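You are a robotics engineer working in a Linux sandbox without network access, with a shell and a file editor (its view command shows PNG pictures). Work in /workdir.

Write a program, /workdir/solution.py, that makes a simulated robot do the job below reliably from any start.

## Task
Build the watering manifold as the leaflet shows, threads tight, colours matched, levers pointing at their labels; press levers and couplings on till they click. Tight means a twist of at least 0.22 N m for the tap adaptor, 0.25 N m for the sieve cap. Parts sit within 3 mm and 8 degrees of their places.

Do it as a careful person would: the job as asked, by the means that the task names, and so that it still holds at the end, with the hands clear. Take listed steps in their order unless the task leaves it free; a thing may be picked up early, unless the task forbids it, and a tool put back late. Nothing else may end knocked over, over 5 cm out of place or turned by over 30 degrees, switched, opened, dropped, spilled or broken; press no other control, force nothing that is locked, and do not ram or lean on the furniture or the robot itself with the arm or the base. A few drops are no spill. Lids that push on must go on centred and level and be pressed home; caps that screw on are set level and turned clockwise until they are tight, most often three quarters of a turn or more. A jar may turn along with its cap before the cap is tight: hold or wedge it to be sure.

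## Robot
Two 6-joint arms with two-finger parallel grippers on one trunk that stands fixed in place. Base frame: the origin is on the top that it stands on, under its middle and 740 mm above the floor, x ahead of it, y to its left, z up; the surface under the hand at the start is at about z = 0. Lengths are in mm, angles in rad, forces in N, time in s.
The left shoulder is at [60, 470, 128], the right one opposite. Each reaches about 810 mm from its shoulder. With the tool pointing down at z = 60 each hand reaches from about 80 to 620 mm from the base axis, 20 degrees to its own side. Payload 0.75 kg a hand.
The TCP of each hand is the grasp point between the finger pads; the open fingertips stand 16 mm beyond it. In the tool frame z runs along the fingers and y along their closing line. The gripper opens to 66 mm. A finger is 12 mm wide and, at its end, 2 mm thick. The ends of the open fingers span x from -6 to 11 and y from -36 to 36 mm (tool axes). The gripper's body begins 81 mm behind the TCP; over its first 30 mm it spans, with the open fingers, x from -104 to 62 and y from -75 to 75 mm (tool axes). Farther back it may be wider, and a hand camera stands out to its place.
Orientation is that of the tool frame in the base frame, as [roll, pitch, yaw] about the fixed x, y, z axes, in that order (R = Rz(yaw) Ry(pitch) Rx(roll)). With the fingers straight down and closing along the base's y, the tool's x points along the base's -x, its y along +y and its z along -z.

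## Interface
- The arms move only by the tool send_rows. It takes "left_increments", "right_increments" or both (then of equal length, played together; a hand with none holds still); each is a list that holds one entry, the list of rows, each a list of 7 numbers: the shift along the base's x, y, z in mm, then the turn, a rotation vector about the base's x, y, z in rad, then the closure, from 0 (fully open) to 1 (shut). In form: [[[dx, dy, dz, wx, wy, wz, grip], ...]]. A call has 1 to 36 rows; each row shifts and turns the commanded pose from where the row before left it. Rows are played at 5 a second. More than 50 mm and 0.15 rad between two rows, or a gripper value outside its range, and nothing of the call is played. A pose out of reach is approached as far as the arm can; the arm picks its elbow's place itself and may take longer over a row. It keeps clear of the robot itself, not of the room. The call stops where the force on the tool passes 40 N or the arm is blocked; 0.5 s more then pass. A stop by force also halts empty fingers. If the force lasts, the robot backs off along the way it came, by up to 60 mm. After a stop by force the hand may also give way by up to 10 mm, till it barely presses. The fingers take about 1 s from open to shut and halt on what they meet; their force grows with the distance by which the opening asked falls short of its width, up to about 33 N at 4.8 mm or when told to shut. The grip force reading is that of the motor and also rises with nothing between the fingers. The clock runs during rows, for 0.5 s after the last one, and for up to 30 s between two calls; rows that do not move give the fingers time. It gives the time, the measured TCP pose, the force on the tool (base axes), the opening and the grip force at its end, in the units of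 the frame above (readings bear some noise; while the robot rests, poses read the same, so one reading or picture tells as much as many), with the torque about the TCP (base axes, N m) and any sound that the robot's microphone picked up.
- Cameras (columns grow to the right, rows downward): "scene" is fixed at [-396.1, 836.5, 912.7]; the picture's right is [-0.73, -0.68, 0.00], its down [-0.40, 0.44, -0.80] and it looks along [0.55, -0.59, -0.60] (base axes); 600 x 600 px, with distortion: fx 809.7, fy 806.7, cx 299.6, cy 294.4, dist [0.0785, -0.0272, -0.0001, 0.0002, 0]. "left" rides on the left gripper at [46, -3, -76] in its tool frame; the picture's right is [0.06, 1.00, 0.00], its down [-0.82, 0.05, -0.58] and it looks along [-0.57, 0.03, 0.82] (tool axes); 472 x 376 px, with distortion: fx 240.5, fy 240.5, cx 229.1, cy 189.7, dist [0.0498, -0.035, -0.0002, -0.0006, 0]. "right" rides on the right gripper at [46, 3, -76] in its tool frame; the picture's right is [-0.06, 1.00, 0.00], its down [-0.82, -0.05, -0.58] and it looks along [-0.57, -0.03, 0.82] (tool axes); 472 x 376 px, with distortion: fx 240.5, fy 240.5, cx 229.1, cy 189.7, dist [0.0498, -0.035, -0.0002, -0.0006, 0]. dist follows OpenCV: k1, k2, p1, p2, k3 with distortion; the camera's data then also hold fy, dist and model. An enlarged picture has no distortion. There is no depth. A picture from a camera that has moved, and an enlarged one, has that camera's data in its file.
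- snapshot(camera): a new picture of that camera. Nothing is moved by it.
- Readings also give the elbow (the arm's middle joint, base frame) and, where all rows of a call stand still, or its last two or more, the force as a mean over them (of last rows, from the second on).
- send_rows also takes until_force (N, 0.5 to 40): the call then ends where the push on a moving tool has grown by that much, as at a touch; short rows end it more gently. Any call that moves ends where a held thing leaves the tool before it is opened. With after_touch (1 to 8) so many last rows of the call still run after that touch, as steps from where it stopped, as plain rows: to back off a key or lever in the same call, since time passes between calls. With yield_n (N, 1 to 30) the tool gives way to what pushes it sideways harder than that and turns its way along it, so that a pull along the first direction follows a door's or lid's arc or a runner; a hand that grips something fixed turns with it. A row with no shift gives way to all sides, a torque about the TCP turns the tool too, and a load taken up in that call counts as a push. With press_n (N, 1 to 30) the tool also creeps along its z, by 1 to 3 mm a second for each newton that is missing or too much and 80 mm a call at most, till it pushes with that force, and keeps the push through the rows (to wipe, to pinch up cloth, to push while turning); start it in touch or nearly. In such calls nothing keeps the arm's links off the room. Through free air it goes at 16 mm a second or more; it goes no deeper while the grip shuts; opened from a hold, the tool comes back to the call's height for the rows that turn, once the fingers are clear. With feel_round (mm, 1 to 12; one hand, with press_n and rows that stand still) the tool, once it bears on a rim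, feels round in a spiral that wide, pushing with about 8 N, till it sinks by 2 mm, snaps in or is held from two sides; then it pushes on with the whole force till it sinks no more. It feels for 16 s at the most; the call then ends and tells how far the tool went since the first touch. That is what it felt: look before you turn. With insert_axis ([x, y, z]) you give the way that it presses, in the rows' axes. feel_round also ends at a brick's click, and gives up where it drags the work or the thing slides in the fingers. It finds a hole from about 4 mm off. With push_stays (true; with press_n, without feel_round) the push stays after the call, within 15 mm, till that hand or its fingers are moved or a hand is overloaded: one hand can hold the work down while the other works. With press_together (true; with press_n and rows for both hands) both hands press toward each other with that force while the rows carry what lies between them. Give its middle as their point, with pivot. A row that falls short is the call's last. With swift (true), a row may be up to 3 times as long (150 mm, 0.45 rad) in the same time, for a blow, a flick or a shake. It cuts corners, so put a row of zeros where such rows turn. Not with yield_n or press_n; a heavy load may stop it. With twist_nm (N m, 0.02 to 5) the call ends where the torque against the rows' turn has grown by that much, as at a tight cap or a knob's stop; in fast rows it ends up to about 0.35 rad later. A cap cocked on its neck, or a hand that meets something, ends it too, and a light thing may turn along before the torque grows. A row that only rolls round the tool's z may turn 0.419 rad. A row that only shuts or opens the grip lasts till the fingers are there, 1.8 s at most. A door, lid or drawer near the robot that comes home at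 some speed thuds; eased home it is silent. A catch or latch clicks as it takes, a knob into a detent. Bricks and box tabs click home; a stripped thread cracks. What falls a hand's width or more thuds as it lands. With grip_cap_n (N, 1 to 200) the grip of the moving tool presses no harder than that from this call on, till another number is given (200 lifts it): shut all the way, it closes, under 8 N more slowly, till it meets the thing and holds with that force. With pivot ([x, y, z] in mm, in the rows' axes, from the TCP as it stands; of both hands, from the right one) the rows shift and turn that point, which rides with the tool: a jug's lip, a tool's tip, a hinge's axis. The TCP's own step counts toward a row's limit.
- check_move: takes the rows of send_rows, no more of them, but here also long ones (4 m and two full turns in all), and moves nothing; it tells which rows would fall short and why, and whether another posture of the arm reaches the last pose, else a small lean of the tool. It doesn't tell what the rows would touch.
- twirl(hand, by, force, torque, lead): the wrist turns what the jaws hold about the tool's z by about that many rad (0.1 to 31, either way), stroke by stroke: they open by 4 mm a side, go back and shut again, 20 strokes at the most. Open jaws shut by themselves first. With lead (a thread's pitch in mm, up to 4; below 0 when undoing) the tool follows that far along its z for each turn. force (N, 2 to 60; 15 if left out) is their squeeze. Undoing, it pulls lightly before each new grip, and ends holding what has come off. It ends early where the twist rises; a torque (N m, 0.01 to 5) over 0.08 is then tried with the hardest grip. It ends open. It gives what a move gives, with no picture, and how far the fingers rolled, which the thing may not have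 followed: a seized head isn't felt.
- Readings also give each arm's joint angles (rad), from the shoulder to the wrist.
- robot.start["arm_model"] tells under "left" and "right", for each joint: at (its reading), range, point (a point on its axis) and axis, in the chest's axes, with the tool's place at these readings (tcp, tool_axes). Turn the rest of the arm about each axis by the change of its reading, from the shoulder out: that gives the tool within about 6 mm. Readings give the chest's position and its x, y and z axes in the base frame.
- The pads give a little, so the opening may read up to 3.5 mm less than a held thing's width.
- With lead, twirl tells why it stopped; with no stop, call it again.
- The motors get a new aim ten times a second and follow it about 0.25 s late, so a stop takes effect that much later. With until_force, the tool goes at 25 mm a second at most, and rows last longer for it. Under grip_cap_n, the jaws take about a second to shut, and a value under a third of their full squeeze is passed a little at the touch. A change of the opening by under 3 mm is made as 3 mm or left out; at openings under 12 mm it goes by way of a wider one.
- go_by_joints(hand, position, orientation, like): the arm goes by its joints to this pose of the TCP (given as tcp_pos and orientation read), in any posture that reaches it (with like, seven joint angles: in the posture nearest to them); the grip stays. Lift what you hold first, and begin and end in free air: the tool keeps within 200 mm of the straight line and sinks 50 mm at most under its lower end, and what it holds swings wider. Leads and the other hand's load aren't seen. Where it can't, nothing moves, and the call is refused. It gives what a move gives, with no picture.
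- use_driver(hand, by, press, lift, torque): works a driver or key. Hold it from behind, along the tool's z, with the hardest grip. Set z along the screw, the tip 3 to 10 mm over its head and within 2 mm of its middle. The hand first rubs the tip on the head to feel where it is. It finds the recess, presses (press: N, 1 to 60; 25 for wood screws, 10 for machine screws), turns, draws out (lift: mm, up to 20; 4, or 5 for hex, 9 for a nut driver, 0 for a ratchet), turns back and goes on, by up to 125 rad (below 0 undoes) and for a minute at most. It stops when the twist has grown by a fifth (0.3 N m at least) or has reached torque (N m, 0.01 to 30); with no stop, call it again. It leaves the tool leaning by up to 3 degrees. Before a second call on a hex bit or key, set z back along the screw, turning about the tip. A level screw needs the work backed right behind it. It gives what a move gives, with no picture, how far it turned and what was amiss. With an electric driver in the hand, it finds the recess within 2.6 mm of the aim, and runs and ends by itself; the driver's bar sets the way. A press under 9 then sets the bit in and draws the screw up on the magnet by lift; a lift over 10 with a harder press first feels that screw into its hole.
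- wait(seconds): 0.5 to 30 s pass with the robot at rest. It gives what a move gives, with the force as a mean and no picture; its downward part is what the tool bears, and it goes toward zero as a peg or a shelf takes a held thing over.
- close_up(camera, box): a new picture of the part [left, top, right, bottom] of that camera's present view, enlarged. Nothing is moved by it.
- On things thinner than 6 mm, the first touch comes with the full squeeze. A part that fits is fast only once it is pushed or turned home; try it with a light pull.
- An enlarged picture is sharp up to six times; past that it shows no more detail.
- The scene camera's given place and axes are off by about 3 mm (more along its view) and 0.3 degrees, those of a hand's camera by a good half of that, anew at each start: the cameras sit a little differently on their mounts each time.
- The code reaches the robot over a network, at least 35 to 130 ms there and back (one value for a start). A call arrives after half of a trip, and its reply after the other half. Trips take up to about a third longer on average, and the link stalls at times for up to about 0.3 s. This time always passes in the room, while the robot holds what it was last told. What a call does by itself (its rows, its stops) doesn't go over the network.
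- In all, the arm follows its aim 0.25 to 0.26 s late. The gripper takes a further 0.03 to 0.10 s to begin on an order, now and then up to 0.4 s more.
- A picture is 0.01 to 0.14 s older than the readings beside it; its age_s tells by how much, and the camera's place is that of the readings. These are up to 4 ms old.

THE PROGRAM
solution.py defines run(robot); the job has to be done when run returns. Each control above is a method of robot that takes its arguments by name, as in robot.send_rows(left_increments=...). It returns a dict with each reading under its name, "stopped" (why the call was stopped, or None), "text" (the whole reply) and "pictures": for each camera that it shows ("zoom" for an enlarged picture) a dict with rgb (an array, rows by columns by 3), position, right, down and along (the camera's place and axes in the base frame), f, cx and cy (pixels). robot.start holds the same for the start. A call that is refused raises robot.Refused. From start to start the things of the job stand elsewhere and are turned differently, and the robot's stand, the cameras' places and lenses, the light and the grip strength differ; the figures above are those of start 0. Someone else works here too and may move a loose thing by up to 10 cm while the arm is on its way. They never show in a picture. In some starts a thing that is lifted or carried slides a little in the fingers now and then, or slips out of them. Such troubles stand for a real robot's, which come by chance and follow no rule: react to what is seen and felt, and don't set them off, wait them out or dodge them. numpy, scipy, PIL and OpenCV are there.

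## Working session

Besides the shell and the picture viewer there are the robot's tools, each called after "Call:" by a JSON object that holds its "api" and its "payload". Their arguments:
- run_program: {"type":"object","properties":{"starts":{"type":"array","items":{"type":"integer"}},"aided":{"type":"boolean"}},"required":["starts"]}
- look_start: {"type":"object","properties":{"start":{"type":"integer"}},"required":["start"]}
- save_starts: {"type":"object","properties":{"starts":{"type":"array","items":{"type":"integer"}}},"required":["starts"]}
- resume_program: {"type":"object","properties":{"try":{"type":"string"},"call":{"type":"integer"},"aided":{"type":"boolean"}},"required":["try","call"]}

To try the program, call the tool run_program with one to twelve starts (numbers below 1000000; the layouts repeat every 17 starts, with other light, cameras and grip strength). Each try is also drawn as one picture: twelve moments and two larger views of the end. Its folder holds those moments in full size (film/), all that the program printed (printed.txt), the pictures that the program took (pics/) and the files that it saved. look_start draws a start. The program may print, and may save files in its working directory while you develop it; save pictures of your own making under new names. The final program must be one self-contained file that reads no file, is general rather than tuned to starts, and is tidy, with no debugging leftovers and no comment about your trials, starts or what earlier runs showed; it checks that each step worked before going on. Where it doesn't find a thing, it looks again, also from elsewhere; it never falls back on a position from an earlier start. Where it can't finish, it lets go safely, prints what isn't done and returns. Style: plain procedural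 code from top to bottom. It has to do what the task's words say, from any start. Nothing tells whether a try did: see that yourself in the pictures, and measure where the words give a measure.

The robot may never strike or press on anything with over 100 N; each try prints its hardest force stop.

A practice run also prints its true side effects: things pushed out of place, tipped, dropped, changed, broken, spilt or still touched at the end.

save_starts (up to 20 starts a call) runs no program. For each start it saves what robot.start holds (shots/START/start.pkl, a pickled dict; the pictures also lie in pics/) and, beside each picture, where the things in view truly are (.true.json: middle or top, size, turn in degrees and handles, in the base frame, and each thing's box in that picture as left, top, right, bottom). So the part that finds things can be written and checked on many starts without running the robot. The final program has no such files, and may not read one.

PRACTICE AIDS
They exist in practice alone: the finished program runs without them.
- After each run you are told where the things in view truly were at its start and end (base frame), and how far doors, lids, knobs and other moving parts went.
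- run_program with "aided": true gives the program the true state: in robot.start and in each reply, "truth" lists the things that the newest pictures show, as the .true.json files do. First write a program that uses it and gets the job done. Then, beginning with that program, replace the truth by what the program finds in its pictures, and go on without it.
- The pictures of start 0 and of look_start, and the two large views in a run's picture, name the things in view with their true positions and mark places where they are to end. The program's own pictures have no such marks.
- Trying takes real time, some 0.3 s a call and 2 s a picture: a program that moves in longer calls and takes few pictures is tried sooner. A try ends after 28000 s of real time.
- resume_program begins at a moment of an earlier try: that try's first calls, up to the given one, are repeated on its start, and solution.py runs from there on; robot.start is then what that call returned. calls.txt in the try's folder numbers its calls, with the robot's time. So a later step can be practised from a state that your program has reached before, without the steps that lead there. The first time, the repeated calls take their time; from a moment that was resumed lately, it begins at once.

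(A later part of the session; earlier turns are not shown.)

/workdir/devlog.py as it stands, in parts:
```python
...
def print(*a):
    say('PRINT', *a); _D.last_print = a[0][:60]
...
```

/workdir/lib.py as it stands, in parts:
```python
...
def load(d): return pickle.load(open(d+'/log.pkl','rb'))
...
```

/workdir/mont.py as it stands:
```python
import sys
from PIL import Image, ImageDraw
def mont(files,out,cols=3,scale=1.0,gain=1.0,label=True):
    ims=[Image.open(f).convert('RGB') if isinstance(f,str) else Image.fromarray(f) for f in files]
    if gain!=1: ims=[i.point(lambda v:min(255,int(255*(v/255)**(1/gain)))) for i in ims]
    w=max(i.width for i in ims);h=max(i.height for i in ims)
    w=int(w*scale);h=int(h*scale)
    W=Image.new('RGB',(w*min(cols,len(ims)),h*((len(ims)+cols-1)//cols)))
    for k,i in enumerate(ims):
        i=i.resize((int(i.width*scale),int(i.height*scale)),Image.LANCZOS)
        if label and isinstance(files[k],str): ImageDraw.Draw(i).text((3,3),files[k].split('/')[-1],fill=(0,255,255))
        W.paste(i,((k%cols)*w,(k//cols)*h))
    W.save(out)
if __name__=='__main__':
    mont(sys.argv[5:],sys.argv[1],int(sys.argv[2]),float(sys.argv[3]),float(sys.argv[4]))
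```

```bash
cd /workdir && cat src/h_build.py devlog.py mk.sh lib.py
```

```text
# ---------------------------------------------------------------- fitting the parts

# The leaflet's steps: the part, the heights of its underside where it meets its seat and when it is home,
# and the twist reading at which its thread is surely tight.
STEPS = [("sieve", SOCKET_TOP, 51.0, 0), ("cap", SOCKET_TOP, 75.0, 0.45), ("valve", NECK_TOP, 54.4, 0),
         ("adaptor", 69.0, 59.7, 0.42), ("lever", STEM_TOP, 36.0, 0), ("coupling", 103.0, 83.0, 0)]
PRESSED = ("lever", "coupling")
STROKE_END = 2.65
# Where to aim, try after try, if a part doesn't go in.
NUDGES = [(0, 0), (0, 0), (1, 0), (-1, 0), (0, 1), (0, -1)]


def list_seats(job):
    """All seats in the leaflet's order; within a step, those farthest from the arms come first."""
    seats = []
    for kind, entry, home, twist in STEPS:
        spots = {"plain": (0, SOCKET_Y)} if kind in ("sieve", "cap") else {
            colour: (STEM_X * (kind == "lever"), y) for colour, y in OUTLET_Y.items()}
        step = [SimpleNamespace(key=(kind, colour if kind in PRESSED else "plain"), spot=spot, entry=entry, home=home, twist=twist,
                                name=kind if colour == "plain" else f"{kind} of the {colour} outlet")
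                for colour, spot in spots.items()]
        seats += sorted(step, key=lambda seat: abs(seat_pose(job, seat)[1, 3]))
    return seats


def sight_seat(job, arm, seat, hiding):
    """The seat's pose as the hand's camera sees the board from here."""
    solids, board = job.fixtures["board"]
    spot = apply(board, (*seat.spot, seat.entry))
    view = zoom(job, arm.hand, spot, 70)
    if view:
        place, share, _ = fit(view, solids, board, view["hand"] + hiding, [0.8] * 3 + [0.002] * 3, pose(spot), 6)
        if share > 0.5:
            return seat_pose(job, seat, place)
    raise Trouble(f"the seat of the {seat.name} is not seen clearly")


def set_on(job, arm, seat):
    """Lowers the held part onto its seat, guided by the hand's camera. Returns the seat's pose."""
    part, clear = arm.load, seat.entry - seat.home + (9 if seat.key[0] == "adaptor" else 0)
    turning = seating(job, arm, part, inverse(part.in_hand), seat)
    if turning is None:
        raise Trouble(f"the {part.kind} sits badly in the hand")
    travel(job, arm, raised(arm, seat_pose(job, seat) @ turning @ inverse(part.in_hand), clear + 30))
    for nudge in NUDGES:
        for height in (clear + 12, clear + 5)[nudge != NUDGES[0]:]:
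            look_in_hand(job, arm)
            home = shifted(sight_seat(job, arm, seat, [(part.solids, held_pose(arm))]), (*nudge, 0))
            goal = home @ turning @ inverse(part.in_hand)
            move(job, arm, raised(arm, goal, height))
        settle(job, arm, shifted(goal, (seat.entry - seat.home + 3) * Z), 0.4, 2.5)
        arm.clicked = False
        if sink(job, arm, goal, seat.entry - seat.home, -4) < ENGAGED[part.kind]:
            return home
        ease_off(job, arm)
        move(job, arm, raised(arm, goal, clear + 7))
    raise Trouble(f"the {part.kind} doesn't go onto its seat")


# How far over its home a part may stand under a light push, once it has found its seat.
ENGAGED = {"sieve": 6, "cap": 7.8, "valve": 6, "adaptor": 8.5, "lever": 8, "coupling": 15}


def push(job, arm, goal, force, rows=2):
    """Pushes down over a pose of the tool with a force. Returns how high over that pose the tool then is."""
    send(job, arm, [bearing(arm, pose((*goal[:2, 3], tool_pose(arm)[2, 3]), goal[:3, :3]), force)] * rows, True)
    return tool_pose(arm)[2, 3] - goal[2, 3]


def press_home(job, arm, goal):
    """Presses the held part down ever harder till it clicks."""
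    for force in (9, 14, 19, 24, 28, 31, 31):
        clicked = arm.clicked
        push(job, arm, goal, force, 3)
        if clicked:
            break


def plumb(arm, spot):
    """The tool's pose if it stood upright over a spot, at its present height and heading."""
    tool = tool_pose(arm)
    return pose((*spot[:2], tool[2, 3]), turn(Z * (heading(tool[:3, 1]) - np.pi / 2)) @ DOWN)


def grip_anew(job, arm, home):
    """Lets go of the part on its thread, turns the hand back and takes hold again."""
    part = arm.load
    ease_off(job, arm)
    part.place, arm.load = pose((*home[:2, 3], held_pose(arm)[2, 3]), home[:3, :3]), None
    set_opening(job, arm, part.width + PLAY)
    settle(job, arm, plumb(arm, home[:, 3]), 1.5)
    send(job, arm, [np.append((arm.joints + arm.slack)[:5], -STROKE_END)], False)
    _, height, beyond = GRIPS[part.kind]
    goal = plumb(arm, home[:, 3])
    goal[2, 3] = part.place[2, 3] + height + FINGERTIP - beyond
    settle(job, arm, goal, 0.6, 2)
    arm.load, part.in_hand = part, inverse(tool_pose(arm)) @ part.place
    set_opening(job, arm, 0)
    if not holds(arm):
        raise Trouble(f"the fingers closed to {arm.width} mm on the {part.kind}")


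def screw_tight(job, arm, seat, home):
    """Turns the held part clockwise under a light push, stroke by stroke, till the twist shows that it is tight."""
    if tool_pose(arm)[2, 2] > -np.cos(0.03):
        grip_anew(job, arm, home)
    turned_by, firm = 0.0, 0
    while turned_by < 32:
        if arm.joints[5] > STROKE_END:
            grip_anew(job, arm, home)
        step = min(0.26, STROKE_END + 0.08 - arm.joints[5]) if arm.twist < 0.16 else 0.05
        aim = bearing(arm, plumb(arm, home[:, 3]), 4)
        aim[5] = arm.joints[5] + arm.slack[5] + step
        send(job, arm, [aim], True)
        turned_by, firm = turned_by + step, firm + (arm.twist > seat.twist - 0.1)
        if arm.twist > seat.twist and firm > 1 or firm > 9:
            return
    raise Trouble(f"the {arm.load.kind} doesn't come tight")


def inspect(job, arm, part, seat):
    """Looks whether a part that was let go sits home on its seat."""
    home = sight_seat(job, arm, seat, [(part.solids, part.place)])
    start = shifted(home, Z * np.clip(part.place[2, 3] - home[2, 3], 0, 20))
    solids, board = job.fixtures["board"]
    view = zoom(job, arm.hand, middle_of(part.solids, start), 45)
    others = view["hand"] + [(solids, home @ inverse(seat_pose(job, seat)) @ board)]
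    place, score = match(view, part.solids, start, others, [0.7, 0.7, 8, 0.02, 0.02, 0.05], 45, 0.15)
    miss = inverse(home) @ place
    if score < 0.4:
        forget(job, part)
        job.lost = (home[:3, 3], True)
        raise Trouble(f"the {part.kind} is not seen on its seat")
    part.place = seat_pose(job, seat) @ miss
    if length(miss[:3, 3]) > 2.5 or length(turn_of(miss)[:3 if part.kind == "lever" else 2]) > 0.1:
        raise Trouble(f"the {part.kind} is not home: it is {length(miss[:3, 3]):.1f} mm off")


def install(job, seat):
    part = choose(job, seat)
    seated = on_seat(job, part, seat)
    arm = fetch(job, part, seat)
    if seated:
        home = seat_pose(job, seat)
        home[:2, 3] = part.place[:2, 3]
    else:
        lift(job, arm)
        home = set_on(job, arm, seat)
    if seat.twist:
        screw_tight(job, arm, seat, home)
    if part.kind in PRESSED:
        press_home(job, arm, tool_pose(arm))
    ease_off(job, arm)
    let_go(job, arm)
    inspect(job, arm, part, seat)
    forget(job, part)
    job.needed[seat.key] -= 1
    job.parts = [other for other in job.parts if job.needed[other.key]]
    solids, board = job.fixtures["board"]
    fitted = [solid(body["colour"], body["points"] + (*seat.spot, seat.home)) for body in part.solids]
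    job.fixtures["board"] = (solids + fitted, board)


def recover(job, seat):
    """Empties the hands after some trouble, draws them up, and looks for a part that has gone astray."""
    for arm in job.arms.values():
        part = arm.load
        if part and not holds(arm):
            forget(job, part)
            job.lost, arm.load = (tool_pose(arm)[:3, 3] * [1, 1, 0], True), None
            set_opening(job, arm, part.width + PLAY)
        elif part:
            part.place = held_pose(arm)
            if on_seat(job, part, seat) or part.place[2, 3] < 4:
                ease_off(job, arm)
                let_go(job, arm)
            else:
                move(job, arm, raised(arm, tool_pose(arm), 20))
                axes = min(postures(part.kind, True), key=lambda axes: length(turn_of(axes.T @ part.place[:3, :3])[:2]))
                place = next(set_downs(job, arm, part, inverse(part.in_hand), axes, arm), None)
                put_down(job, arm, place)
        if tool_pose(arm)[2, 3] < 130:
            move(job, arm, raised(arm, tool_pose(arm), 45))
    if job.lost:
        (spot, fallen), job.lost = job.lost, None
        search_around(job, spot, fallen)


def prepare(job):
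    """Calibrates both arms on the board and finds what stands on the table."""
    views = []
    for hand in HANDS:
        views += find_board(job, take_turn(job, hand))
        find_bystanders(job, views)
        views += survey(job, hand, SURVEY_VIEWS)
    find_bystanders(job, views)
    search_everywhere(job, False)


def run(robot):
    arms = {hand: make_arm(robot, hand) for hand in HANDS}
    fixtures = {"post": (POST, pose()), **{hand: (ARM_FOOT, pose(arm.shoulder * [1, 1, 0])) for hand, arm in arms.items()}}
    job = SimpleNamespace(robot=robot, arms=arms, fixtures=fixtures, parts=[], needed=dict(COUNTS), sightings=[], levels={}, lost=None)
    prepare(job)
    seats = list_seats(job)
    while seats:
        for _ in range(5):
            try:
                install(job, seats[0])
                break
            except Trouble as trouble:
                print(f"{seats[0].name}: {trouble}")
                recover(job, seats[0])
        else:
            break
        seats.pop(0)
    for arm in arms.values():
        park(job, arm)
    print("Not done: " + ", ".join(seat.name for seat in seats) if seats else "The manifold is built.")


# ---------------------------------------------------------------- DEV ONLY
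import pickle as _pk, time as _tm, traceback as _tb
np.set_printoptions(precision=2, suppress=True, linewidth=200)
class _Log:
    def __init__(s, robot):
        s.r = robot; s.start = robot.start; s.Refused = robot.Refused; s.log = []; s.n = 0; s.time = 0; s.truth = robot.start.get('truth')
        s.log.append(('start', {}, s.strip(robot.start), None))
    def strip(s, r):
        o = {k: v for k, v in r.items() if k != 'pictures'}
        o['pictures'] = {c: {k: v for k, v in p.items() if k != 'rgb'} for c, p in r.get('pictures', {}).items()}
        return o
    def __getattr__(s, name):
        def f(**kw):
            r = getattr(s.r, name)(**kw); s.n += 1; s.time = r.get('time', s.time); s.truth = r.get('truth', s.truth); s.last = r
            s.log.append((name, kw, s.strip(r), {}))
            for l in r['text'].split('\n'):
                if any(w in l for w in ('sound', 'heard', 'click', 'thud', 'crack', 'reach', 'stopped')): say('   !!', l[:200])
            return r
        return f
_D = SimpleNamespace(L=None, fits=[], notes=[], job=None)
import builtins as _bi
def say(*a):
    with open('say.txt', 'a') as f: _bi.print('[%d %.0fs]' % (_D.L.n, _D.L.time), *a, file=f)
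def print(*a):
    say('PRINT', *a); _D.last_print = a[0][:60]
def _slim(bodies):
    out = []
    for s, p in bodies:
        k = [k for k, v in list(SHAPES.items()) + [('board', BOARD)] if v is s]
        if len(s) >= len(BOARD) and s[0] is BOARD[0] and not k: out.append((('board+', [(x['colour'], x['points'][::1].astype(np.float32)) for x in s[len(BOARD):]]), p)); continue
        out.append((k[0] if k else [(x['colour'], x['points']) for x in s], p))
    return out
_picture = picture
def picture(job, camera, box=None):
    v = _picture(job, camera, box); v['n'] = _D.L.n; _D.job = job
    _D.L.log[-1][3].update(camera=v['camera'], level=v['level'], name=camera, hand=_slim(v['hand']), eye=v.get('eye'), bodies=_slim(bodies_of(job)))
    return v
_fit = fit
def fit(view, solids, start, others, spread, about=None, reach=6.0):
    r = _fit(view, solids, start, others, spread, about, reach)
    _D.fits.append(dict(n=view['n'], key=_slim([(solids, 0)])[0][0], start=start, others=_slim(others), spread=spread, about=about, reach=reach, place=r[0], share=r[1]))
    return r
_identify = identify
def identify(job, view, spot, keys, fallen, *a):
    t = _tm.process_time(); r = _identify(job, view, spot, keys, fallen, *a)
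    _D.notes.append(('identify', view['n'], spot, r, _tm.process_time() - t)); return r
def _wrap(name, show):
    f = globals()[name]
    def g(*a, **k):
        t = _tm.process_time(); r = f(*a, **k); say(name, *show(r, *a, **k), *(['cpu %.0f' % (_tm.process_time() - t)] if _tm.process_time() - t > 5 else [])); return r
    globals()[name] = g
def _rel(job, arm):
    return (inverse(job.fixtures['board'][1]) @ held_pose(arm))[:3, 3]
_wrap('prepare', lambda r, job: (missing(job), len(job.parts), sorted(job.fixtures)))
_wrap('choose', lambda r, job, seat: ('=====', seat.name, r.place[:3, 3], seat.leans))
_wrap('plan_move', lambda r, *a: (r[0].hand, r[2][:3, 3], 'tips', tips_left(r[2]), 'q', joints_for(r[0], r[2] @ r[1])))
_wrap('pick', lambda r, job, arm, part, grasp: (arm.hand, part.place[:3, 3], 'w', arm.width, 'q', arm.joints))
_wrap('look_in_hand', lambda r, job, arm: (' ', arm.load.in_hand[:3, 3], arm.load.in_hand[:3, 2]))
_wrap('sight_seat', lambda r, job, arm, seat, h: (' ', r[:3, 3] - seat_pose(job, seat)[:3, 3], round(_D.fits[-1]['share'], 2)))
_wrap('put_down', lambda r, job, arm, place: (place[:3, 3],))
_wrap('push', lambda r, job, arm, goal, force, rows=2: ('  ', force, 'h %.1f' % r, _rel(job, arm), 'off', (tool_pose(arm) - goal)[:2, 3], _D.L.last[arm.hand + '_ft_force'], 'CLICK' * arm.clicked))
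_wrap('sink', lambda r, job, arm, goal, *a: ('  h %.1f' % r, _rel(job, arm), 'off', (tool_pose(arm) - goal)[:2, 3], _D.L.last[arm.hand + '_ft_force'], 'CLICK' * arm.clicked))
_wrap('grip_anew', lambda r, job, arm, home: (_rel(job, arm), arm.width))
_wrap('screw_tight', lambda r, job, arm, *a: (_rel(job, arm), [e[2][arm.hand + '_moment'][2] for e in _D.L.log[-8:] if e[0] == 'send_rows']))
_inspect = inspect
def inspect(job, arm, part, seat):
    try: _inspect(job, arm, part, seat)
    finally:
        m = inverse(seat_pose(job, seat)) @ part.place; say('inspect', seat.name, m[:3, 3], turn_of(m), round(_D.fits[-1]['share'], 2))
_wrap('recover', lambda r, job, seat: (missing(job),))
_run = globals().get('main') or run
def run(robot):
    _D.L = L = _Log(robot)
    try:
        _run(L)
    except Exception:
        say('CRASH', _tb.format_exc(limit=-6)); _bi.print('CRASH')
    finally:
        j = _D.job
        _pk.dump(L.log, open('log.pkl', 'wb'))
        _pk.dump(dict(fits=_D.fits, notes=_D.notes, job=j and dict(arms={h: {k: v for k, v in vars(a).items() if k != 'load'} for h, a in j.arms.items()}, fixtures={k: v[1] for k, v in j.fixtures.items()},
                 parts=[(p.key, p.place, p.score) for p in j.parts], sightings=j.sightings)), open('dev.pkl', 'wb'))
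        say('end; cpu %.0f' % _tm.process_time()); _bi.print(getattr(_D, 'last_print', ''))
#!/bin/bash
cd /workdir; cat src/*.py "$@" devlog.py > solution.py; python3 -c "import solution" && python3 -m pyflakes solution.py 2>/dev/null | grep -v redefinition
import glob,os,pickle
for _f in sorted(glob.glob('/workdir/src/*.py')): exec(compile(open(_f).read(),_f,'exec'))
np.set_printoptions(precision=3,suppress=True,linewidth=170)
from mont import mont
if os.path.exists('v/m1.png'): os.remove('v/m1.png')
def load(d): return pickle.load(open(d+'/log.pkl','rb'))
def show(view,items,sc=1):
    im=np.clip(view['rgb'],0,255).astype(np.uint8).copy()
    if sc!=1: im=cv2.resize(im,None,fx=sc,fy=sc,interpolation=cv2.INTER_CUBIC)
    for P,col in items:
        if len(P)==0: continue
        for u in (project(view,P)+.5)*sc-.5:
            if abs(u).max()<4000: cv2.circle(im,(int(u[0]*8),int(u[1]*8)),7,col,-1,cv2.LINE_AA,3)
    return im
def devload(d): return pickle.load(open(d+'/dev.pkl','rb'))
def fat(bodies): return [(BOARD+[solid(*x) for x in k[1]] if k[0]=='board+' else (BOARD if k=='board' else SHAPES[k]) if not isinstance(k,list) else [solid(*x) for x in k],p) for k,p in bodies]
def getview(d,log,n):
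    p=dict(log[n][2]['pictures']['zoom']);t=log[n][3];p['rgb']=cv2.imread(picfile(d,log,n))[:,:,::-1].copy()
    v=make_view(p,t['level']);v.update(camera=t['camera'],hand=fat(t['hand']),eye=t['eye'],name=t['name'],n=n,bodies=fat(t['bodies']));return v
def drawfit(v,solids,place,others,im=None,text=''):
    P,N,C,O=outline(v,solids,place,others)
    ok=np.zeros(len(P),bool)
    if len(P): off,ok=find_edges(v,project(v,P),N,C,2.);ok&=abs(off)<1.5
    im=show(v if im is None else {**v,'rgb':im},[(P[ok],(0,255,0)),(P[~ok],(255,0,255))])
    if text: cv2.putText(im,text,(3,14),0,.5,(0,255,255),1)
    return im
def drawcover(v,im,bodies,col=(0,255,255)):
    cs,_=cv2.findContours(cover(v,bodies).astype(np.uint8),cv2.RETR_LIST,cv2.CHAIN_APPROX_NONE);cv2.drawContours(im,cs,-1,col,1);return im
import json,re
def truths(s):
    out=[]
    for f in glob.glob(f'/workdir/shots/{s%17}/pics/*.true.json'):
        for t in json.load(open(f))['things']:
            if not any(length(np.array(t['centre'])-o['centre'])<5 for o in out): out.append(t)
    return out
def cmp_parts(d):
    s=int(d.split('start')[1]);D=devload(d);T=truths(s)
    for key,pl,f in D['job']['parts']:
        m=middle_of(SHAPES[key],pl);t=min(T,key=lambda t:length(m-t['centre']))
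        print(key,m.round(1),t['name'],(m-t['centre']).round(1), 'yaw',round(np.degrees(heading(pl[:3,2] if key[0]=='coupling' else pl[:3,0]))),t['yaw'])
def sheet(d,pick,out='v/m1.png',cols=6,scale=.53):
    log=load(d);D=devload(d);ims=[]
    for k,n,spot,(key,pl,sc),t in [x for x in D['notes'] if x[0]=='identify']:
        if not pick(n,spot,key,sc): continue
        v=getview(d,log,n);tx=f'{n} {key and key[0]} {sc:.2f} {spot[:2].round()} {t:.1f}s'
        im=drawfit(v,SHAPES[key],pl,v['hand']+v['bodies'],text=tx) if key else drawfit(v,[],np.eye(4),[],text=tx)
        ims.append(drawcover(v,im,v['hand']))
    mont(ims,out,cols,scale,1.2)

def picfile(d,log,n):
    if os.path.exists(f'{d}/p{n:04d}.jpg'): return f'{d}/p{n:04d}.jpg'
    F=sorted(glob.glob(d+'/pics/*_zoom.png'),key=lambda f:int(os.path.basename(f).split('_')[0]));K=[i for i,e in enumerate(log) if e[0]=='close_up']
    return F[len(F)-len(K)+K.index(n)]
def refine(make,g,names,cases,passes=3,prior=3.):
    """cases: dicts view, place, others, spread, about"""
    g=dict(g)
    for it in range(passes):
        S=make(g);D=[make({**g,n:g[n]+.05}) for n in names];A=np.eye(len(names))/prior**2;b=np.zeros(len(names));sh=[]
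        for c in cases:
            v=c['view'];c['place'],s,_=fit(v,S,c['place'],c['others'],c['spread'],c.get('about'));sh.append(s);c['share']=s
            P,N,C,O=outline(v,S,c['place'],c['others'])
            if len(P)<12 or s<.3: continue
            u=project(v,P);off,ok=find_edges(v,u,N,C,4. if it<passes-1 else 3.)
            def sup(S,pl):
                r=np.zeros(len(P))
                for o in np.unique(O):
                    q=apply(pl,S[o]['points']);r[O==o]=(N[O==o]@project(v,q).T).max(1)
                return r
            r0=sup(S,c['place']);ok&=abs(r0-(u*N).sum(1))<.5
            J=np.array([(sup(d,c['place'])-r0)/.05 for d in D]).T
            ab=c.get('about',c['place'])
            K=np.array([(sup(S,ab@pose(e[:3],turn(e[3:]))@inverse(ab)@c['place'])-r0)/1e-3 for e in np.eye(6)*1e-3]).T
            w=ok/(1+(off/1.5)**2)
            H=K.T@(K*w[:,None])+np.diag(np.maximum(c['spread'],1e-5)**-2.);JK=J.T@(K*w[:,None])
            A+=J.T@(J*w[:,None])-JK@np.linalg.solve(H,JK.T);b+=J.T@(w*off)-JK@np.linalg.solve(H,K.T@(w*off))
        d=np.linalg.solve(A,b)
        for n,e in zip(names,d): g[n]=round(float(g[n]+np.clip(e,-1.5,1.5)),2)
        print('share',np.mean(sh).round(3),'step',abs(d).max().round(2))
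    return g
def fits(d,ns,out='v/m1.png',cols=4,scale=.8,gain=1.3):
    log=load(d);D=devload(d);ims=[]
    for n in ns:
        v=getview(d,log,n);F=[f for f in D['fits'] if f['n']==n];im=v['rgb'].astype(np.uint8)
        last={}
        for f in F: last[str(f['key'])[:30]]=f
        for f in last.values(): im=drawfit(v,fat([(f['key'],0)])[0][0],f['place'],fat(f['others']),im)
        cv2.putText(im,f"{n} "+' '.join('%.2f'%f['share'] for f in last.values()),(3,14),0,.5,(0,255,255),1)
        im=drawcover(v,im,v['hand'])
        ims.append(cv2.resize(im,(376,376)) if im.shape[0]==600 else im)
    mont(ims,out,cols,scale,gain)
```

```bash
cd /workdir && ls runs | tail -8 && cut -c1-220 runs/014_start0/say.txt | head -70
```

```text
013_start0
013_start13
013_start2
013_start6
014_start0
014_start13
014_start2
014_start6
[103 139s] prepare [] 18 ['board', 'leaflet', 'left', 'post', 'pot', 'right', 'tray'] cpu 40
[103 139s] choose ===== sieve [377.01 409.26  -0.93] {'left': [0.0]}
[116 167s] pick left [378.02 408.13  -0.34] w 29.5 q [-0.2   0.06  2.13 -0.    0.95  1.4 ]
[118 168s] look_in_hand   [ 1.12  0.01 50.2 ] [ 0.01  0.   -1.  ]
[120 172s] look_in_hand   [ 1.94 -0.71 50.7 ] [ 0.    0.01 -1.  ]
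[121 172s] sight_seat   [ 0.04 -0.04  0.04] 0.91
[123 174s] look_in_hand   [ 1.71 -0.84 50.49] [ 0.01  0.01 -1.  ]
[124 174s] sight_seat   [0.02 0.03 0.18] 0.88
[133 183s] sink   h 33.9 [  2.01 176.3   85.11] off [ 1.53 -1.03] [0.2, 1.0, -0.1] 
[136 185s] look_in_hand   [ 1.98 -0.85 50.46] [ 0.    0.01 -1.  ]
[137 185s] sight_seat   [0.08 0.14 0.18] 0.77
[139 186s] look_in_hand   [ 1.6  -0.7  50.48] [ 0.    0.01 -1.  ]
[140 186s] sight_seat   [0.   0.11 0.29] 0.87
[149 195s] sink   h 32.5 [  0.41 178.11  83.83] off [0.29 0.64] [1.4, -1.7, 1.8] 
[152 198s] look_in_hand   [ 1.77 -0.51 50.76] [ 0.    0.01 -1.  ]
[153 198s] sight_seat   [0.02 0.23 0.28] 0.84
[173 217s] sink   h -0.9 [  0.05 178.3   50.33] off [-0.96  0.46] [0.2, -0.8, 6.8] 
[177 220s] sight_seat   [0.44 0.04 0.37] 0.84
[178 220s] inspect sieve [-0.28  0.25 -0.31] [-0.01 -0.   -0.02] 0.68
[178 220s] choose ===== cap [203.79 294.66   0.46] {'left': [0.0]}
[190 233s] pick left [204.58 295.05   0.61] w 52.8 q [-0.88 -0.15  2.51 -0.    0.79 -0.86]
[192 234s] look_in_hand   [ 0.06 -0.27 22.01] [ 0. -0. -1.]
[194 238s] look_in_hand   [-0.05 -0.17 21.99] [ 0.01 -0.   -1.  ]
[195 238s] sight_seat   [0.01 0.24 0.39] 0.92
[197 239s] look_in_hand   [ 0.35 -0.55 21.84] [ 0.02  0.   -1.  ]
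[198 239s] sight_seat   [0.11 0.02 0.23] 0.93
[205 246s] sink   h 12.0 [  0.22 177.6   87.27] off [-0.02  0.26] [0.8, -1.3, 0.2] 
[208 248s] look_in_hand   [ 0.07 -0.38 22.09] [ 0.03  0.   -1.  ]
[209 248s] sight_seat   [0.03 0.03 0.3 ] 0.94
[211 249s] look_in_hand   [ 0.09 -0.53 21.99] [ 0.05  0.   -1.  ]
[212 249s] sight_seat   [-0.07 -0.12  0.33] 0.96
[218 255s] sink   h 4.8 [ -0.09 177.72  80.1 ] off [0.01 0.38] [0.6, -0.3, 11.9] 
[224 264s] grip_anew [  0.75 177.82  80.6 ] 52.0
[248 287s]    !! left hand out of reach, approached as far as the arm can: row 3 (row 3: joint 6 at its end (1 is at the shoulder); short by 1.0 mm and 0.052 rad)
[255 295s] grip_anew [  0.39 179.    77.68] 52.0
[259 299s]    !! left hand out of reach, approached as far as the arm can: row 3 (row 3: joint 6 at its end (1 is at the shoulder); short by 1.0 mm and 0.07 rad)
[260 301s] grip_anew [ -0.17 177.81  77.89] 52.8
[264 306s]    !! left hand out of reach, approached as far as the arm can: row 3 (row 3: joint 6 at its end (1 is at the shoulder); short by 1.0 mm and 0.07 rad)
[265 307s] grip_anew [  0.37 177.81  78.09] 52.8
[269 311s]    !! left hand out of reach, approached as far as the arm can: row 3 (row 3: joint 6 at its end (1 is at the shoulder); short by 1.0 mm and 0.07 rad)
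[272 314s]    !! left hand out of reach, approached as far as the arm can: row 1 (row 1: joint 6 at its end (1 is at the shoulder); short by 5.0 mm and 0.017 rad)
[275 317s]    !! left hand out of reach, approached as far as the arm can: row 2 (row 2: joint 6 at its end (1 is at the shoulder); short by 5.0 mm and 0.017 rad)
[276 318s] grip_anew [  1.12 178.73  78.09] 52.5
[280 324s]    !! left hand out of reach, approached as far as the arm can: row 3 (row 3: joint 6 at its end (1 is at the shoulder); short by 1.0 mm and 0.07 rad)
[285 329s] grip_anew [  0.78 177.29  78.27] 52.0
[289 333s]    !! left hand out of reach, approached as far as the arm can: row 3 (row 3: joint 6 at its end (1 is at the shoulder); short by 1.0 mm and 0.07 rad)
[293 338s] grip_anew [  0.62 178.04  79.35] 52.2
[297 342s]    !! left hand out of reach, approached as far as the arm can: row 3 (row 3: joint 6 at its end (1 is at the shoulder); short by 1.0 mm and 0.052 rad)
[299 345s] grip_anew [  0.39 178.11  79.83] 52.8
[303 350s]    !! left hand out of reach, approached as far as the arm can: row 3 (row 3: joint 6 at its end (1 is at the shoulder); short by 1.0 mm and 0.07 rad)
[310 357s] grip_anew [  0.85 177.8   79.93] 52.8
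[314 362s]    !! left hand out of reach, approached as far as the arm can: row 3 (row 3: joint 6 at its end (1 is at the shoulder); short by 0.0 mm and 0.07 rad)
[320 368s] grip_anew [  0.51 178.11  80.8 ] 52.2
[324 373s]    !! left hand out of reach, approached as far as the arm can: row 3 (row 3: joint 6 at its end (1 is at the shoulder); short by 1.0 mm and 0.07 rad)
[328 378s] grip_anew [  0.92 177.96  81.98] 52.0
[332 382s]    !! left hand out of reach, approached as far as the arm can: row 3 (row 3: joint 6 at its end (1 is at the shoulder); short by 1.0 mm and 0.052 rad)
[339 389s] grip_anew [  0.27 177.44  82.15] 52.5
[343 394s]    !! left hand out of reach, approached as far as the arm can: row 3 (row 3: joint 6 at its end (1 is at the shoulder); short by 1.0 mm and 0.07 rad)
[350 402s] grip_anew [  0.15 177.63  82.22] 52.8
[358 411s]    !! left hand out of reach, approached as far as the arm can: row 3 (row 3: joint 6 at its end (1 is at the shoulder); short by 1.0 mm and 0.052 rad)
[365 418s] grip_anew [  1.15 176.55  81.55] 52.5
[371 424s]    !! left hand out of reach, approached as far as the arm can: row 3 (row 3: joint 6 at its end (1 is at the shoulder); short by 1.0 mm and 0.052 rad)
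[373 426s]    !! left hand out of reach, approached as far as the arm can: row 2 (row 2: joint 6 at its end (1 is at the shoulder); short by 5.0 mm and 0.017 rad)
[377 430s]    !! left hand out of reach, approached as far as the arm can: row 2 (row 2: joint 6 at its end (1 is at the shoulder); short by 10.0 mm and 0.017 rad)
[378 432s] grip_anew [  1.31 178.64  81.49] 52.0
[382 436s]    !! left hand out of reach, approached as far as the arm can: row 3 (row 3: joint 6 at its end (1 is at the shoulder); short by 2.0 mm and 0.07 rad)
[389 444s] grip_anew [  0.25 177.72  81.6 ] 52.0
[396 451s]    !! left hand out of reach, approached as far as the arm can: row 3 (row 3: joint 6 at its end (1 is at the shoulder); short by 1.0 mm and 0.052 rad)
[403 458s] grip_anew [ -0.09 177.61  81.81] 52.5
[407 462s]    !! left hand out of reach, approached as far as the arm can: row 3 (row 3: joint 6 at its end (1 is at the shoulder); short by 2.0 mm and 0.07 rad)
```

```bash
cd /workdir && cat > t.py <<'E'
from lib import *
import sys
d=sys.argv[1];a,b=int(sys.argv[2]),int(sys.argv[3])
log=load(d)
for n in range(a,b):
    name,kw,r,_=log[n]
    if name!='send_rows': print(n,name);continue
    h=[k for k in kw if 'incre' in k][0].split('_')[0]
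    R=np.array(kw[h+'_increments'][0])
    print(n,'t%.1f'%r['time'],len(R),'sum',R[:,:3].sum(0).round(1),R[:,3:6].sum(0).round(3),'g%.2f'%R[-1,6],'pos',r[h+'_tcp_pos'],'q',np.array(r[h+'_joint angles'])[[0,1,3,4,5,6]],'F',r[h+'_ft_force'],'Mz',r[h+'_moment'][2],'w',r[h+'_grip_width'],r['stopped'] or '')
E
export OMP_NUM_THREADS=1; python3 t.py runs/014_start0 213 262 | cut -c1-230
```

```text
213 t250.0 2 sum [ -0.7   1.1 -14. ] [ 0.009  0.022 -0.001] g1.00 pos [360.2, 84.9, 114.9] q [0.895 0.503 1.229 0.035 1.435 0.869] F [-0.1, -0.5, 1.3] Mz 0.01 w 52.8 
214 t250.9 2 sum [-1.4  0.9 -5.7] [0.005 0.007 0.   ] g1.00 pos [359.0, 86.0, 109.8] q [0.894 0.508 1.237 0.04  1.429 0.866] F [0.1, -1.2, 1.7] Mz -0.02 w 52.8 
215 t251.9 2 sum [-0.2 -0.3 -3.6] [ 0.003 -0.004  0.002] g1.00 pos [359.3, 85.4, 106.6] q [0.894 0.511 1.243 0.04  1.421 0.866] F [0.3, -1.0, 1.4] Mz 0.03 w 52.8 
216 t252.8 2 sum [ 0.3  0.1 -1.6] [-0.001 -0.001  0.001] g1.00 pos [359.6, 86.1, 104.1] q [0.892 0.513 1.246 0.04  1.417 0.866] F [0.5, -0.5, 2.1] Mz -0.01 w 52.8 
217 t253.8 2 sum [-0.2 -0.2 -1.6] [-0.001 -0.001 -0.001] g1.00 pos [359.1, 86.1, 102.8] q [0.894 0.515 1.25  0.04  1.414 0.866] F [-0.1, 0.2, 5.9] Mz 0.02 w 52.8 
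218 t254.9 3 sum [-0.   0.1 -4. ] [0.002 0.002 0.001] g1.00 pos [359.0, 86.2, 102.7] q [0.894 0.511 1.255 0.04  1.407 0.866] F [0.6, -0.3, 11.9] Mz -0.03 w 52.8 
219 t255.9 2 sum [ 0.9 -0.5  9.2] [-0.012 -0.004 -0.001] g1.00 pos [359.0, 86.2, 102.8] q [0.894 0.511 1.255 0.04  1.407 0.866] F [-0.6, -0.6, -0.3] Mz -0.01 w 52.8 
220 t256.8 1 sum [0. 0. 0.] [-0. -0. -0.] g0.00 pos [358.8, 86.5, 102.8] q [0.894 0.511 1.255 0.04  1.41  0.866] F [-1.3, 2.2, -1.1] Mz -0.02 w 65.8 
221 t260.0 13 sum [ 0. -0.  0.] [0.074 0.021 1.782] g0.00 pos [359.5, 87.5, 102.5] q [0.894 0.511 1.255 0.035 1.412 2.641] F [-0.1, 1.7, -0.2] Mz -0.02 w 65.8 
222 t261.0 2 sum [-1.8 -1.6  2.5] [-0.008 -0.052 -0.001] g0.00 pos [358.5, 84.8, 96.9] q [ 0.913  0.506  1.283 -0.002  1.368  2.669] F [4.7, -5.9, 0.8] Mz -0.03 w 65.8 
223 t262.0 2 sum [-0.2  1.   5.9] [-0.014 -0.005 -0.001] g0.00 pos [357.6, 85.1, 102.4] q [0.911 0.485 1.299 0.    1.353 2.669] F [4.1, -6.0, 0.3] Mz 0.04 w 65.8 
224 t263.6 1 sum [ 0. -0.  0.] [ 0. -0. -0.] g1.00 pos [358.4, 85.6, 102.8] q [0.909 0.483 1.3   0.002 1.351 2.667] F [4.7, -5.6, -0.8] Mz -0.03 w 52.0 
225 t264.6 2 sum [ -2.3   3.5 -12.9] [ 0.033  0.019 -0.26 ] g1.00 pos [358.2, 85.5, 102.8] q [0.909 0.483 1.299 0.003 1.353 2.416] F [2.7, -3.4, 0.5] Mz 0.01 w 52.0 
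226 t265.5 2 sum [-0.  0. -0.] [-0.002 -0.    -0.26 ] g1.00 pos [358.1, 85.6, 102.7] q [0.909 0.485 1.299 0.003 1.354 2.161] F [5.5, -7.3, 5.1] Mz 0.05 w 52.0 
227 t266.6 2 sum [-0.   0.  -0.1] [-0.002 -0.    -0.26 ] g1.00 pos [357.9, 85.6, 102.6] q [0.909 0.485 1.3   0.003 1.354 1.901] F [5.7, -7.6, 6.5] Mz 0.02 w 52.0 
228 t267.6 2 sum [-0.   0.  -0.1] [-0.002 -0.    -0.26 ] g1.00 pos [357.8, 85.8, 102.4] q [0.909 0.483 1.3   0.005 1.354 1.637] F [3.7, -3.6, 4.5] Mz 0.04 w 52.0 
229 t268.5 2 sum [-0.   0.  -0.2] [-0.002 -0.    -0.26 ] g1.00 pos [357.7, 85.9, 102.3] q [0.909 0.483 1.3   0.005 1.354 1.379] F [3.5, -3.8, 4.2] Mz 0.02 w 52.0 
230 t269.4 2 sum [-0.   0.  -0.1] [-0.002 -0.    -0.26 ] g1.00 pos [357.7, 86.1, 102.2] q [0.908 0.483 1.3   0.009 1.354 1.115] F [2.8, -4.3, 3.6] Mz 0.02 w 52.0 
231 t270.4 2 sum [-0.   0.  -0.1] [-0.002 -0.    -0.26 ] g1.00 pos [357.7, 86.3, 102.2] q [0.908 0.483 1.3   0.009 1.356 0.859] F [3.1, -3.3, 5.3] Mz 0.01 w 52.0 
232 t271.4 2 sum [-0.  0. -0.] [-0.002 -0.    -0.26 ] g1.00 pos [357.7, 86.5, 102.1] q [0.908 0.483 1.302 0.009 1.356 0.595] F [4.1, -4.2, 3.8] Mz 0.04 w 52.0 
233 t272.4 2 sum [-0.   0.  -0.1] [-0.002 -0.    -0.26 ] g1.00 pos [357.8, 86.6, 102.0] q [0.906 0.483 1.302 0.01  1.356 0.335] F [3.8, -4.0, 2.9] Mz 0.05 w 52.0 
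234 t273.4 2 sum [-0.   0.  -0.1] [-0.002 -0.    -0.26 ] g1.00 pos [357.9, 86.8, 102.0] q [0.906 0.483 1.302 0.01  1.356 0.072] F [1.9, -1.3, 2.8] Mz 0.05 w 52.0 
235 t274.3 2 sum [ 0. -0.  0.] [-0.002 -0.    -0.26 ] g1.00 pos [358.0, 86.9, 101.9] q [ 0.906  0.485  1.302  0.012  1.356 -0.185] F [4.0, -4.4, 3.2] Mz 0.05 w 52.0 
236 t275.3 2 sum [-0.   0.  -0.1] [-0.002 -0.    -0.26 ] g1.00 pos [358.1, 87.0, 101.8] q [ 0.904  0.485  1.302  0.012  1.356 -0.447] F [5.1, -5.2, 2.7] Mz 0.03 w 52.0 
237 t276.2 2 sum [-0.   0.  -0.1] [-0.002 -0.    -0.26 ] g1.00 pos [358.3, 86.9, 102.0] q [ 0.904  0.487  1.297  0.012  1.361 -0.705] F [2.3, -2.9, 1.9] Mz 0.09 w 52.0 
238 t277.2 2 sum [ 0.  -0.   0.2] [-0.002 -0.    -0.26 ] g1.00 pos [358.5, 86.9, 101.9] q [ 0.904  0.487  1.297  0.012  1.36  -0.967] F [5.7, -5.9, 2.3] Mz 0.07 w 52.0 
239 t278.1 2 sum [-0.   0.  -0.1] [-0.002 -0.    -0.26 ] g1.00 pos [358.7, 86.9, 101.8] q [ 0.904  0.487  1.297  0.012  1.36  -1.223] F [4.3, -5.6, 0.6] Mz 0.06 w 52.0 
240 t279.1 2 sum [-0.   0.  -0.1] [-0.002 -0.    -0.26 ] g1.00 pos [358.7, 86.8, 101.6] q [ 0.904  0.49   1.295  0.012  1.361 -1.485] F [4.3, -5.0, 2.7] Mz 0.04 w 52.0 
241 t280.0 2 sum [-0.   0.  -0.2] [-0.002 -0.    -0.26 ] g1.00 pos [358.8, 86.7, 101.5] q [ 0.904  0.49   1.295  0.009  1.361 -1.744] F [3.6, -6.8, -0.2] Mz 0.04 w 52.0 
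242 t281.0 2 sum [-0.   0.  -0.1] [-0.002 -0.    -0.26 ] g1.00 pos [358.8, 86.5, 101.4] q [ 0.906  0.49   1.295  0.009  1.36  -2.002] F [4.4, -6.1, -0.1] Mz 0.06 w 52.0 
243 t281.9 2 sum [-0.   0.  -0.1] [-0.002 -0.    -0.26 ] g1.00 pos [358.9, 86.3, 101.3] q [ 0.906  0.49   1.293  0.007  1.36  -2.264] F [4.8, -6.4, -0.1] Mz 0.08 w 52.0 
244 t282.9 2 sum [-0.   0.  -0.1] [-0.002 -0.    -0.26 ] g1.00 pos [359.2, 86.0, 101.1] q [ 0.906  0.49   1.295  0.007  1.358 -2.527] F [5.7, -8.4, 6.5] Mz 0.09 w 52.0 
245 t283.8 2 sum [-0.   0.  -0.2] [-0.002 -0.    -0.205] g1.00 pos [359.2, 85.9, 101.1] q [ 0.908  0.49   1.295  0.005  1.358 -2.728] F [3.8, -4.1, 0.3] Mz 0.04 w 52.0 
246 t284.8 2 sum [ 3.1 -2.  10.6] [-0.025 -0.013  0.014] g1.00 pos [359.1, 85.9, 101.1] q [ 0.908  0.49   1.295  0.005  1.358 -2.73 ] F [3.2, -5.4, -1.0] Mz -0.02 w 52.0 
247 t286.1 1 sum [0. 0. 0.] [-0. -0.  0.] g0.00 pos [359.0, 86.0, 101.1] q [ 0.908  0.49   1.293  0.005  1.36  -2.73 ] F [-1.0, 1.3, -0.9] Mz 0.03 w 66.0 
248 t287.3 7 sum [ 0.  0. -0.] [ 0.005 -0.024 -0.905] g0.00 pos [358.3, 86.8, 101.1] q [ 0.908  0.49   1.295  0.005  1.363 -3.058] F [1.4, -3.4, -1.4] Mz 0.01 w 66.0 
249 t288.2 2 sum [ 0.1 -2.7  2. ] [-0.003 -0.01  -0.002] g0.00 pos [356.9, 85.9, 101.3] q [ 0.911  0.49   1.293  0.003  1.363 -3.06 ] F [-0.3, 1.8, -2.0] Mz 0.04 w 66.0 
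250 t289.2 2 sum [ 0.8 -0.5 -3.3] [0.003 0.001 0.004] g0.00 pos [358.5, 84.6, 101.6] q [ 0.911  0.49   1.293  0.002  1.354 -3.058] F [1.7, -1.5, -0.4] Mz -0.01 w 66.0 
251 t290.1 2 sum [-1.3  0.1 -0. ] [0.    0.007 0.004] g0.00 pos [357.0, 85.8, 101.9] q [ 0.913  0.49   1.293  0.002  1.365 -3.047] F [-1.6, 3.4, -1.1] Mz 0.02 w 66.0 
252 t291.1 2 sum [ 1.6 -0.1  0. ] [-0.005 -0.002 -0.004] g0.00 pos [357.2, 85.2, 102.1] q [ 0.913  0.49   1.293  0.     1.363 -3.053] F [-1.0, 1.2, -1.1] Mz 0.05 w 66.0 
253 t292.1 2 sum [ 0.7  0.2 -0.6] [-0.002  0.002  0.   ] g0.00 pos [358.1, 83.6, 102.4] q [ 0.913  0.489  1.292  0.003  1.354 -3.054] F [0.1, -0.7, -0.3] Mz 0.0 w 66.0 
254 t293.0 2 sum [-1.8  3.6 -3.8] [0.014 0.011 0.002] g0.00 pos [357.5, 84.8, 102.1] q [ 0.913  0.489  1.293  0.003  1.36  -3.056] F [1.7, -3.2, 0.2] Mz 0.04 w 66.0 
255 t294.6 1 sum [ 0. -0. -0.] [-0. -0.  0.] g1.00 pos [358.0, 86.3, 100.9] q [ 0.909  0.489  1.297  0.002  1.358 -3.056] F [1.6, -3.5, 0.0] Mz -0.03 w 52.0 
256 t295.8 3 sum [-0.6  1.2 -6.3] [0.013 0.01  0.323] g1.00 pos [357.9, 86.2, 100.9] q [ 0.909  0.489  1.297  0.002  1.36  -2.745] F [-1.7, -0.8, 2.7] Mz -0.04 w 52.0 
257 t296.8 2 sum [ 1.8 -1.7 10.6] [-0.018 -0.015 -0.012] g1.00 pos [357.9, 86.1, 101.0] q [ 0.911  0.489  1.297  0.     1.36  -2.745] F [3.0, -4.3, -0.9] Mz 0.02 w 52.0 
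258 t298.1 1 sum [0. 0. 0.] [-0. -0.  0.] g0.00 pos [357.7, 86.3, 100.9] q [ 0.911  0.489  1.297  0.     1.36  -2.745] F [-0.5, 0.8, 0.2] Mz 0.02 w 66.0 
259 t299.4 7 sum [ 0.  0. -0.] [ 0.007 -0.023 -0.889] g0.00 pos [358.2, 85.8, 101.0] q [ 0.911  0.489  1.297  0.     1.356 -3.056] F [2.4, -2.8, -0.7] Mz 0.02 w 66.0 
260 t301.0 1 sum [ 0. -0.  0.] [-0. -0.  0.] g1.00 pos [358.1, 86.2, 101.1] q [ 0.911  0.489  1.297 -0.002  1.358 -3.061] F [2.6, -2.0, -0.2] Mz 0.01 w 52.8 
261 t302.2 3 sum [ -1.9   1.8 -10.4] [0.019 0.021 0.328] g1.00 pos [358.1, 86.1, 101.2] q [ 0.911  0.489  1.297 -0.002  1.358 -2.745] F [-0.6, 0.8, 3.3] Mz -0.06 w 52.8 
```

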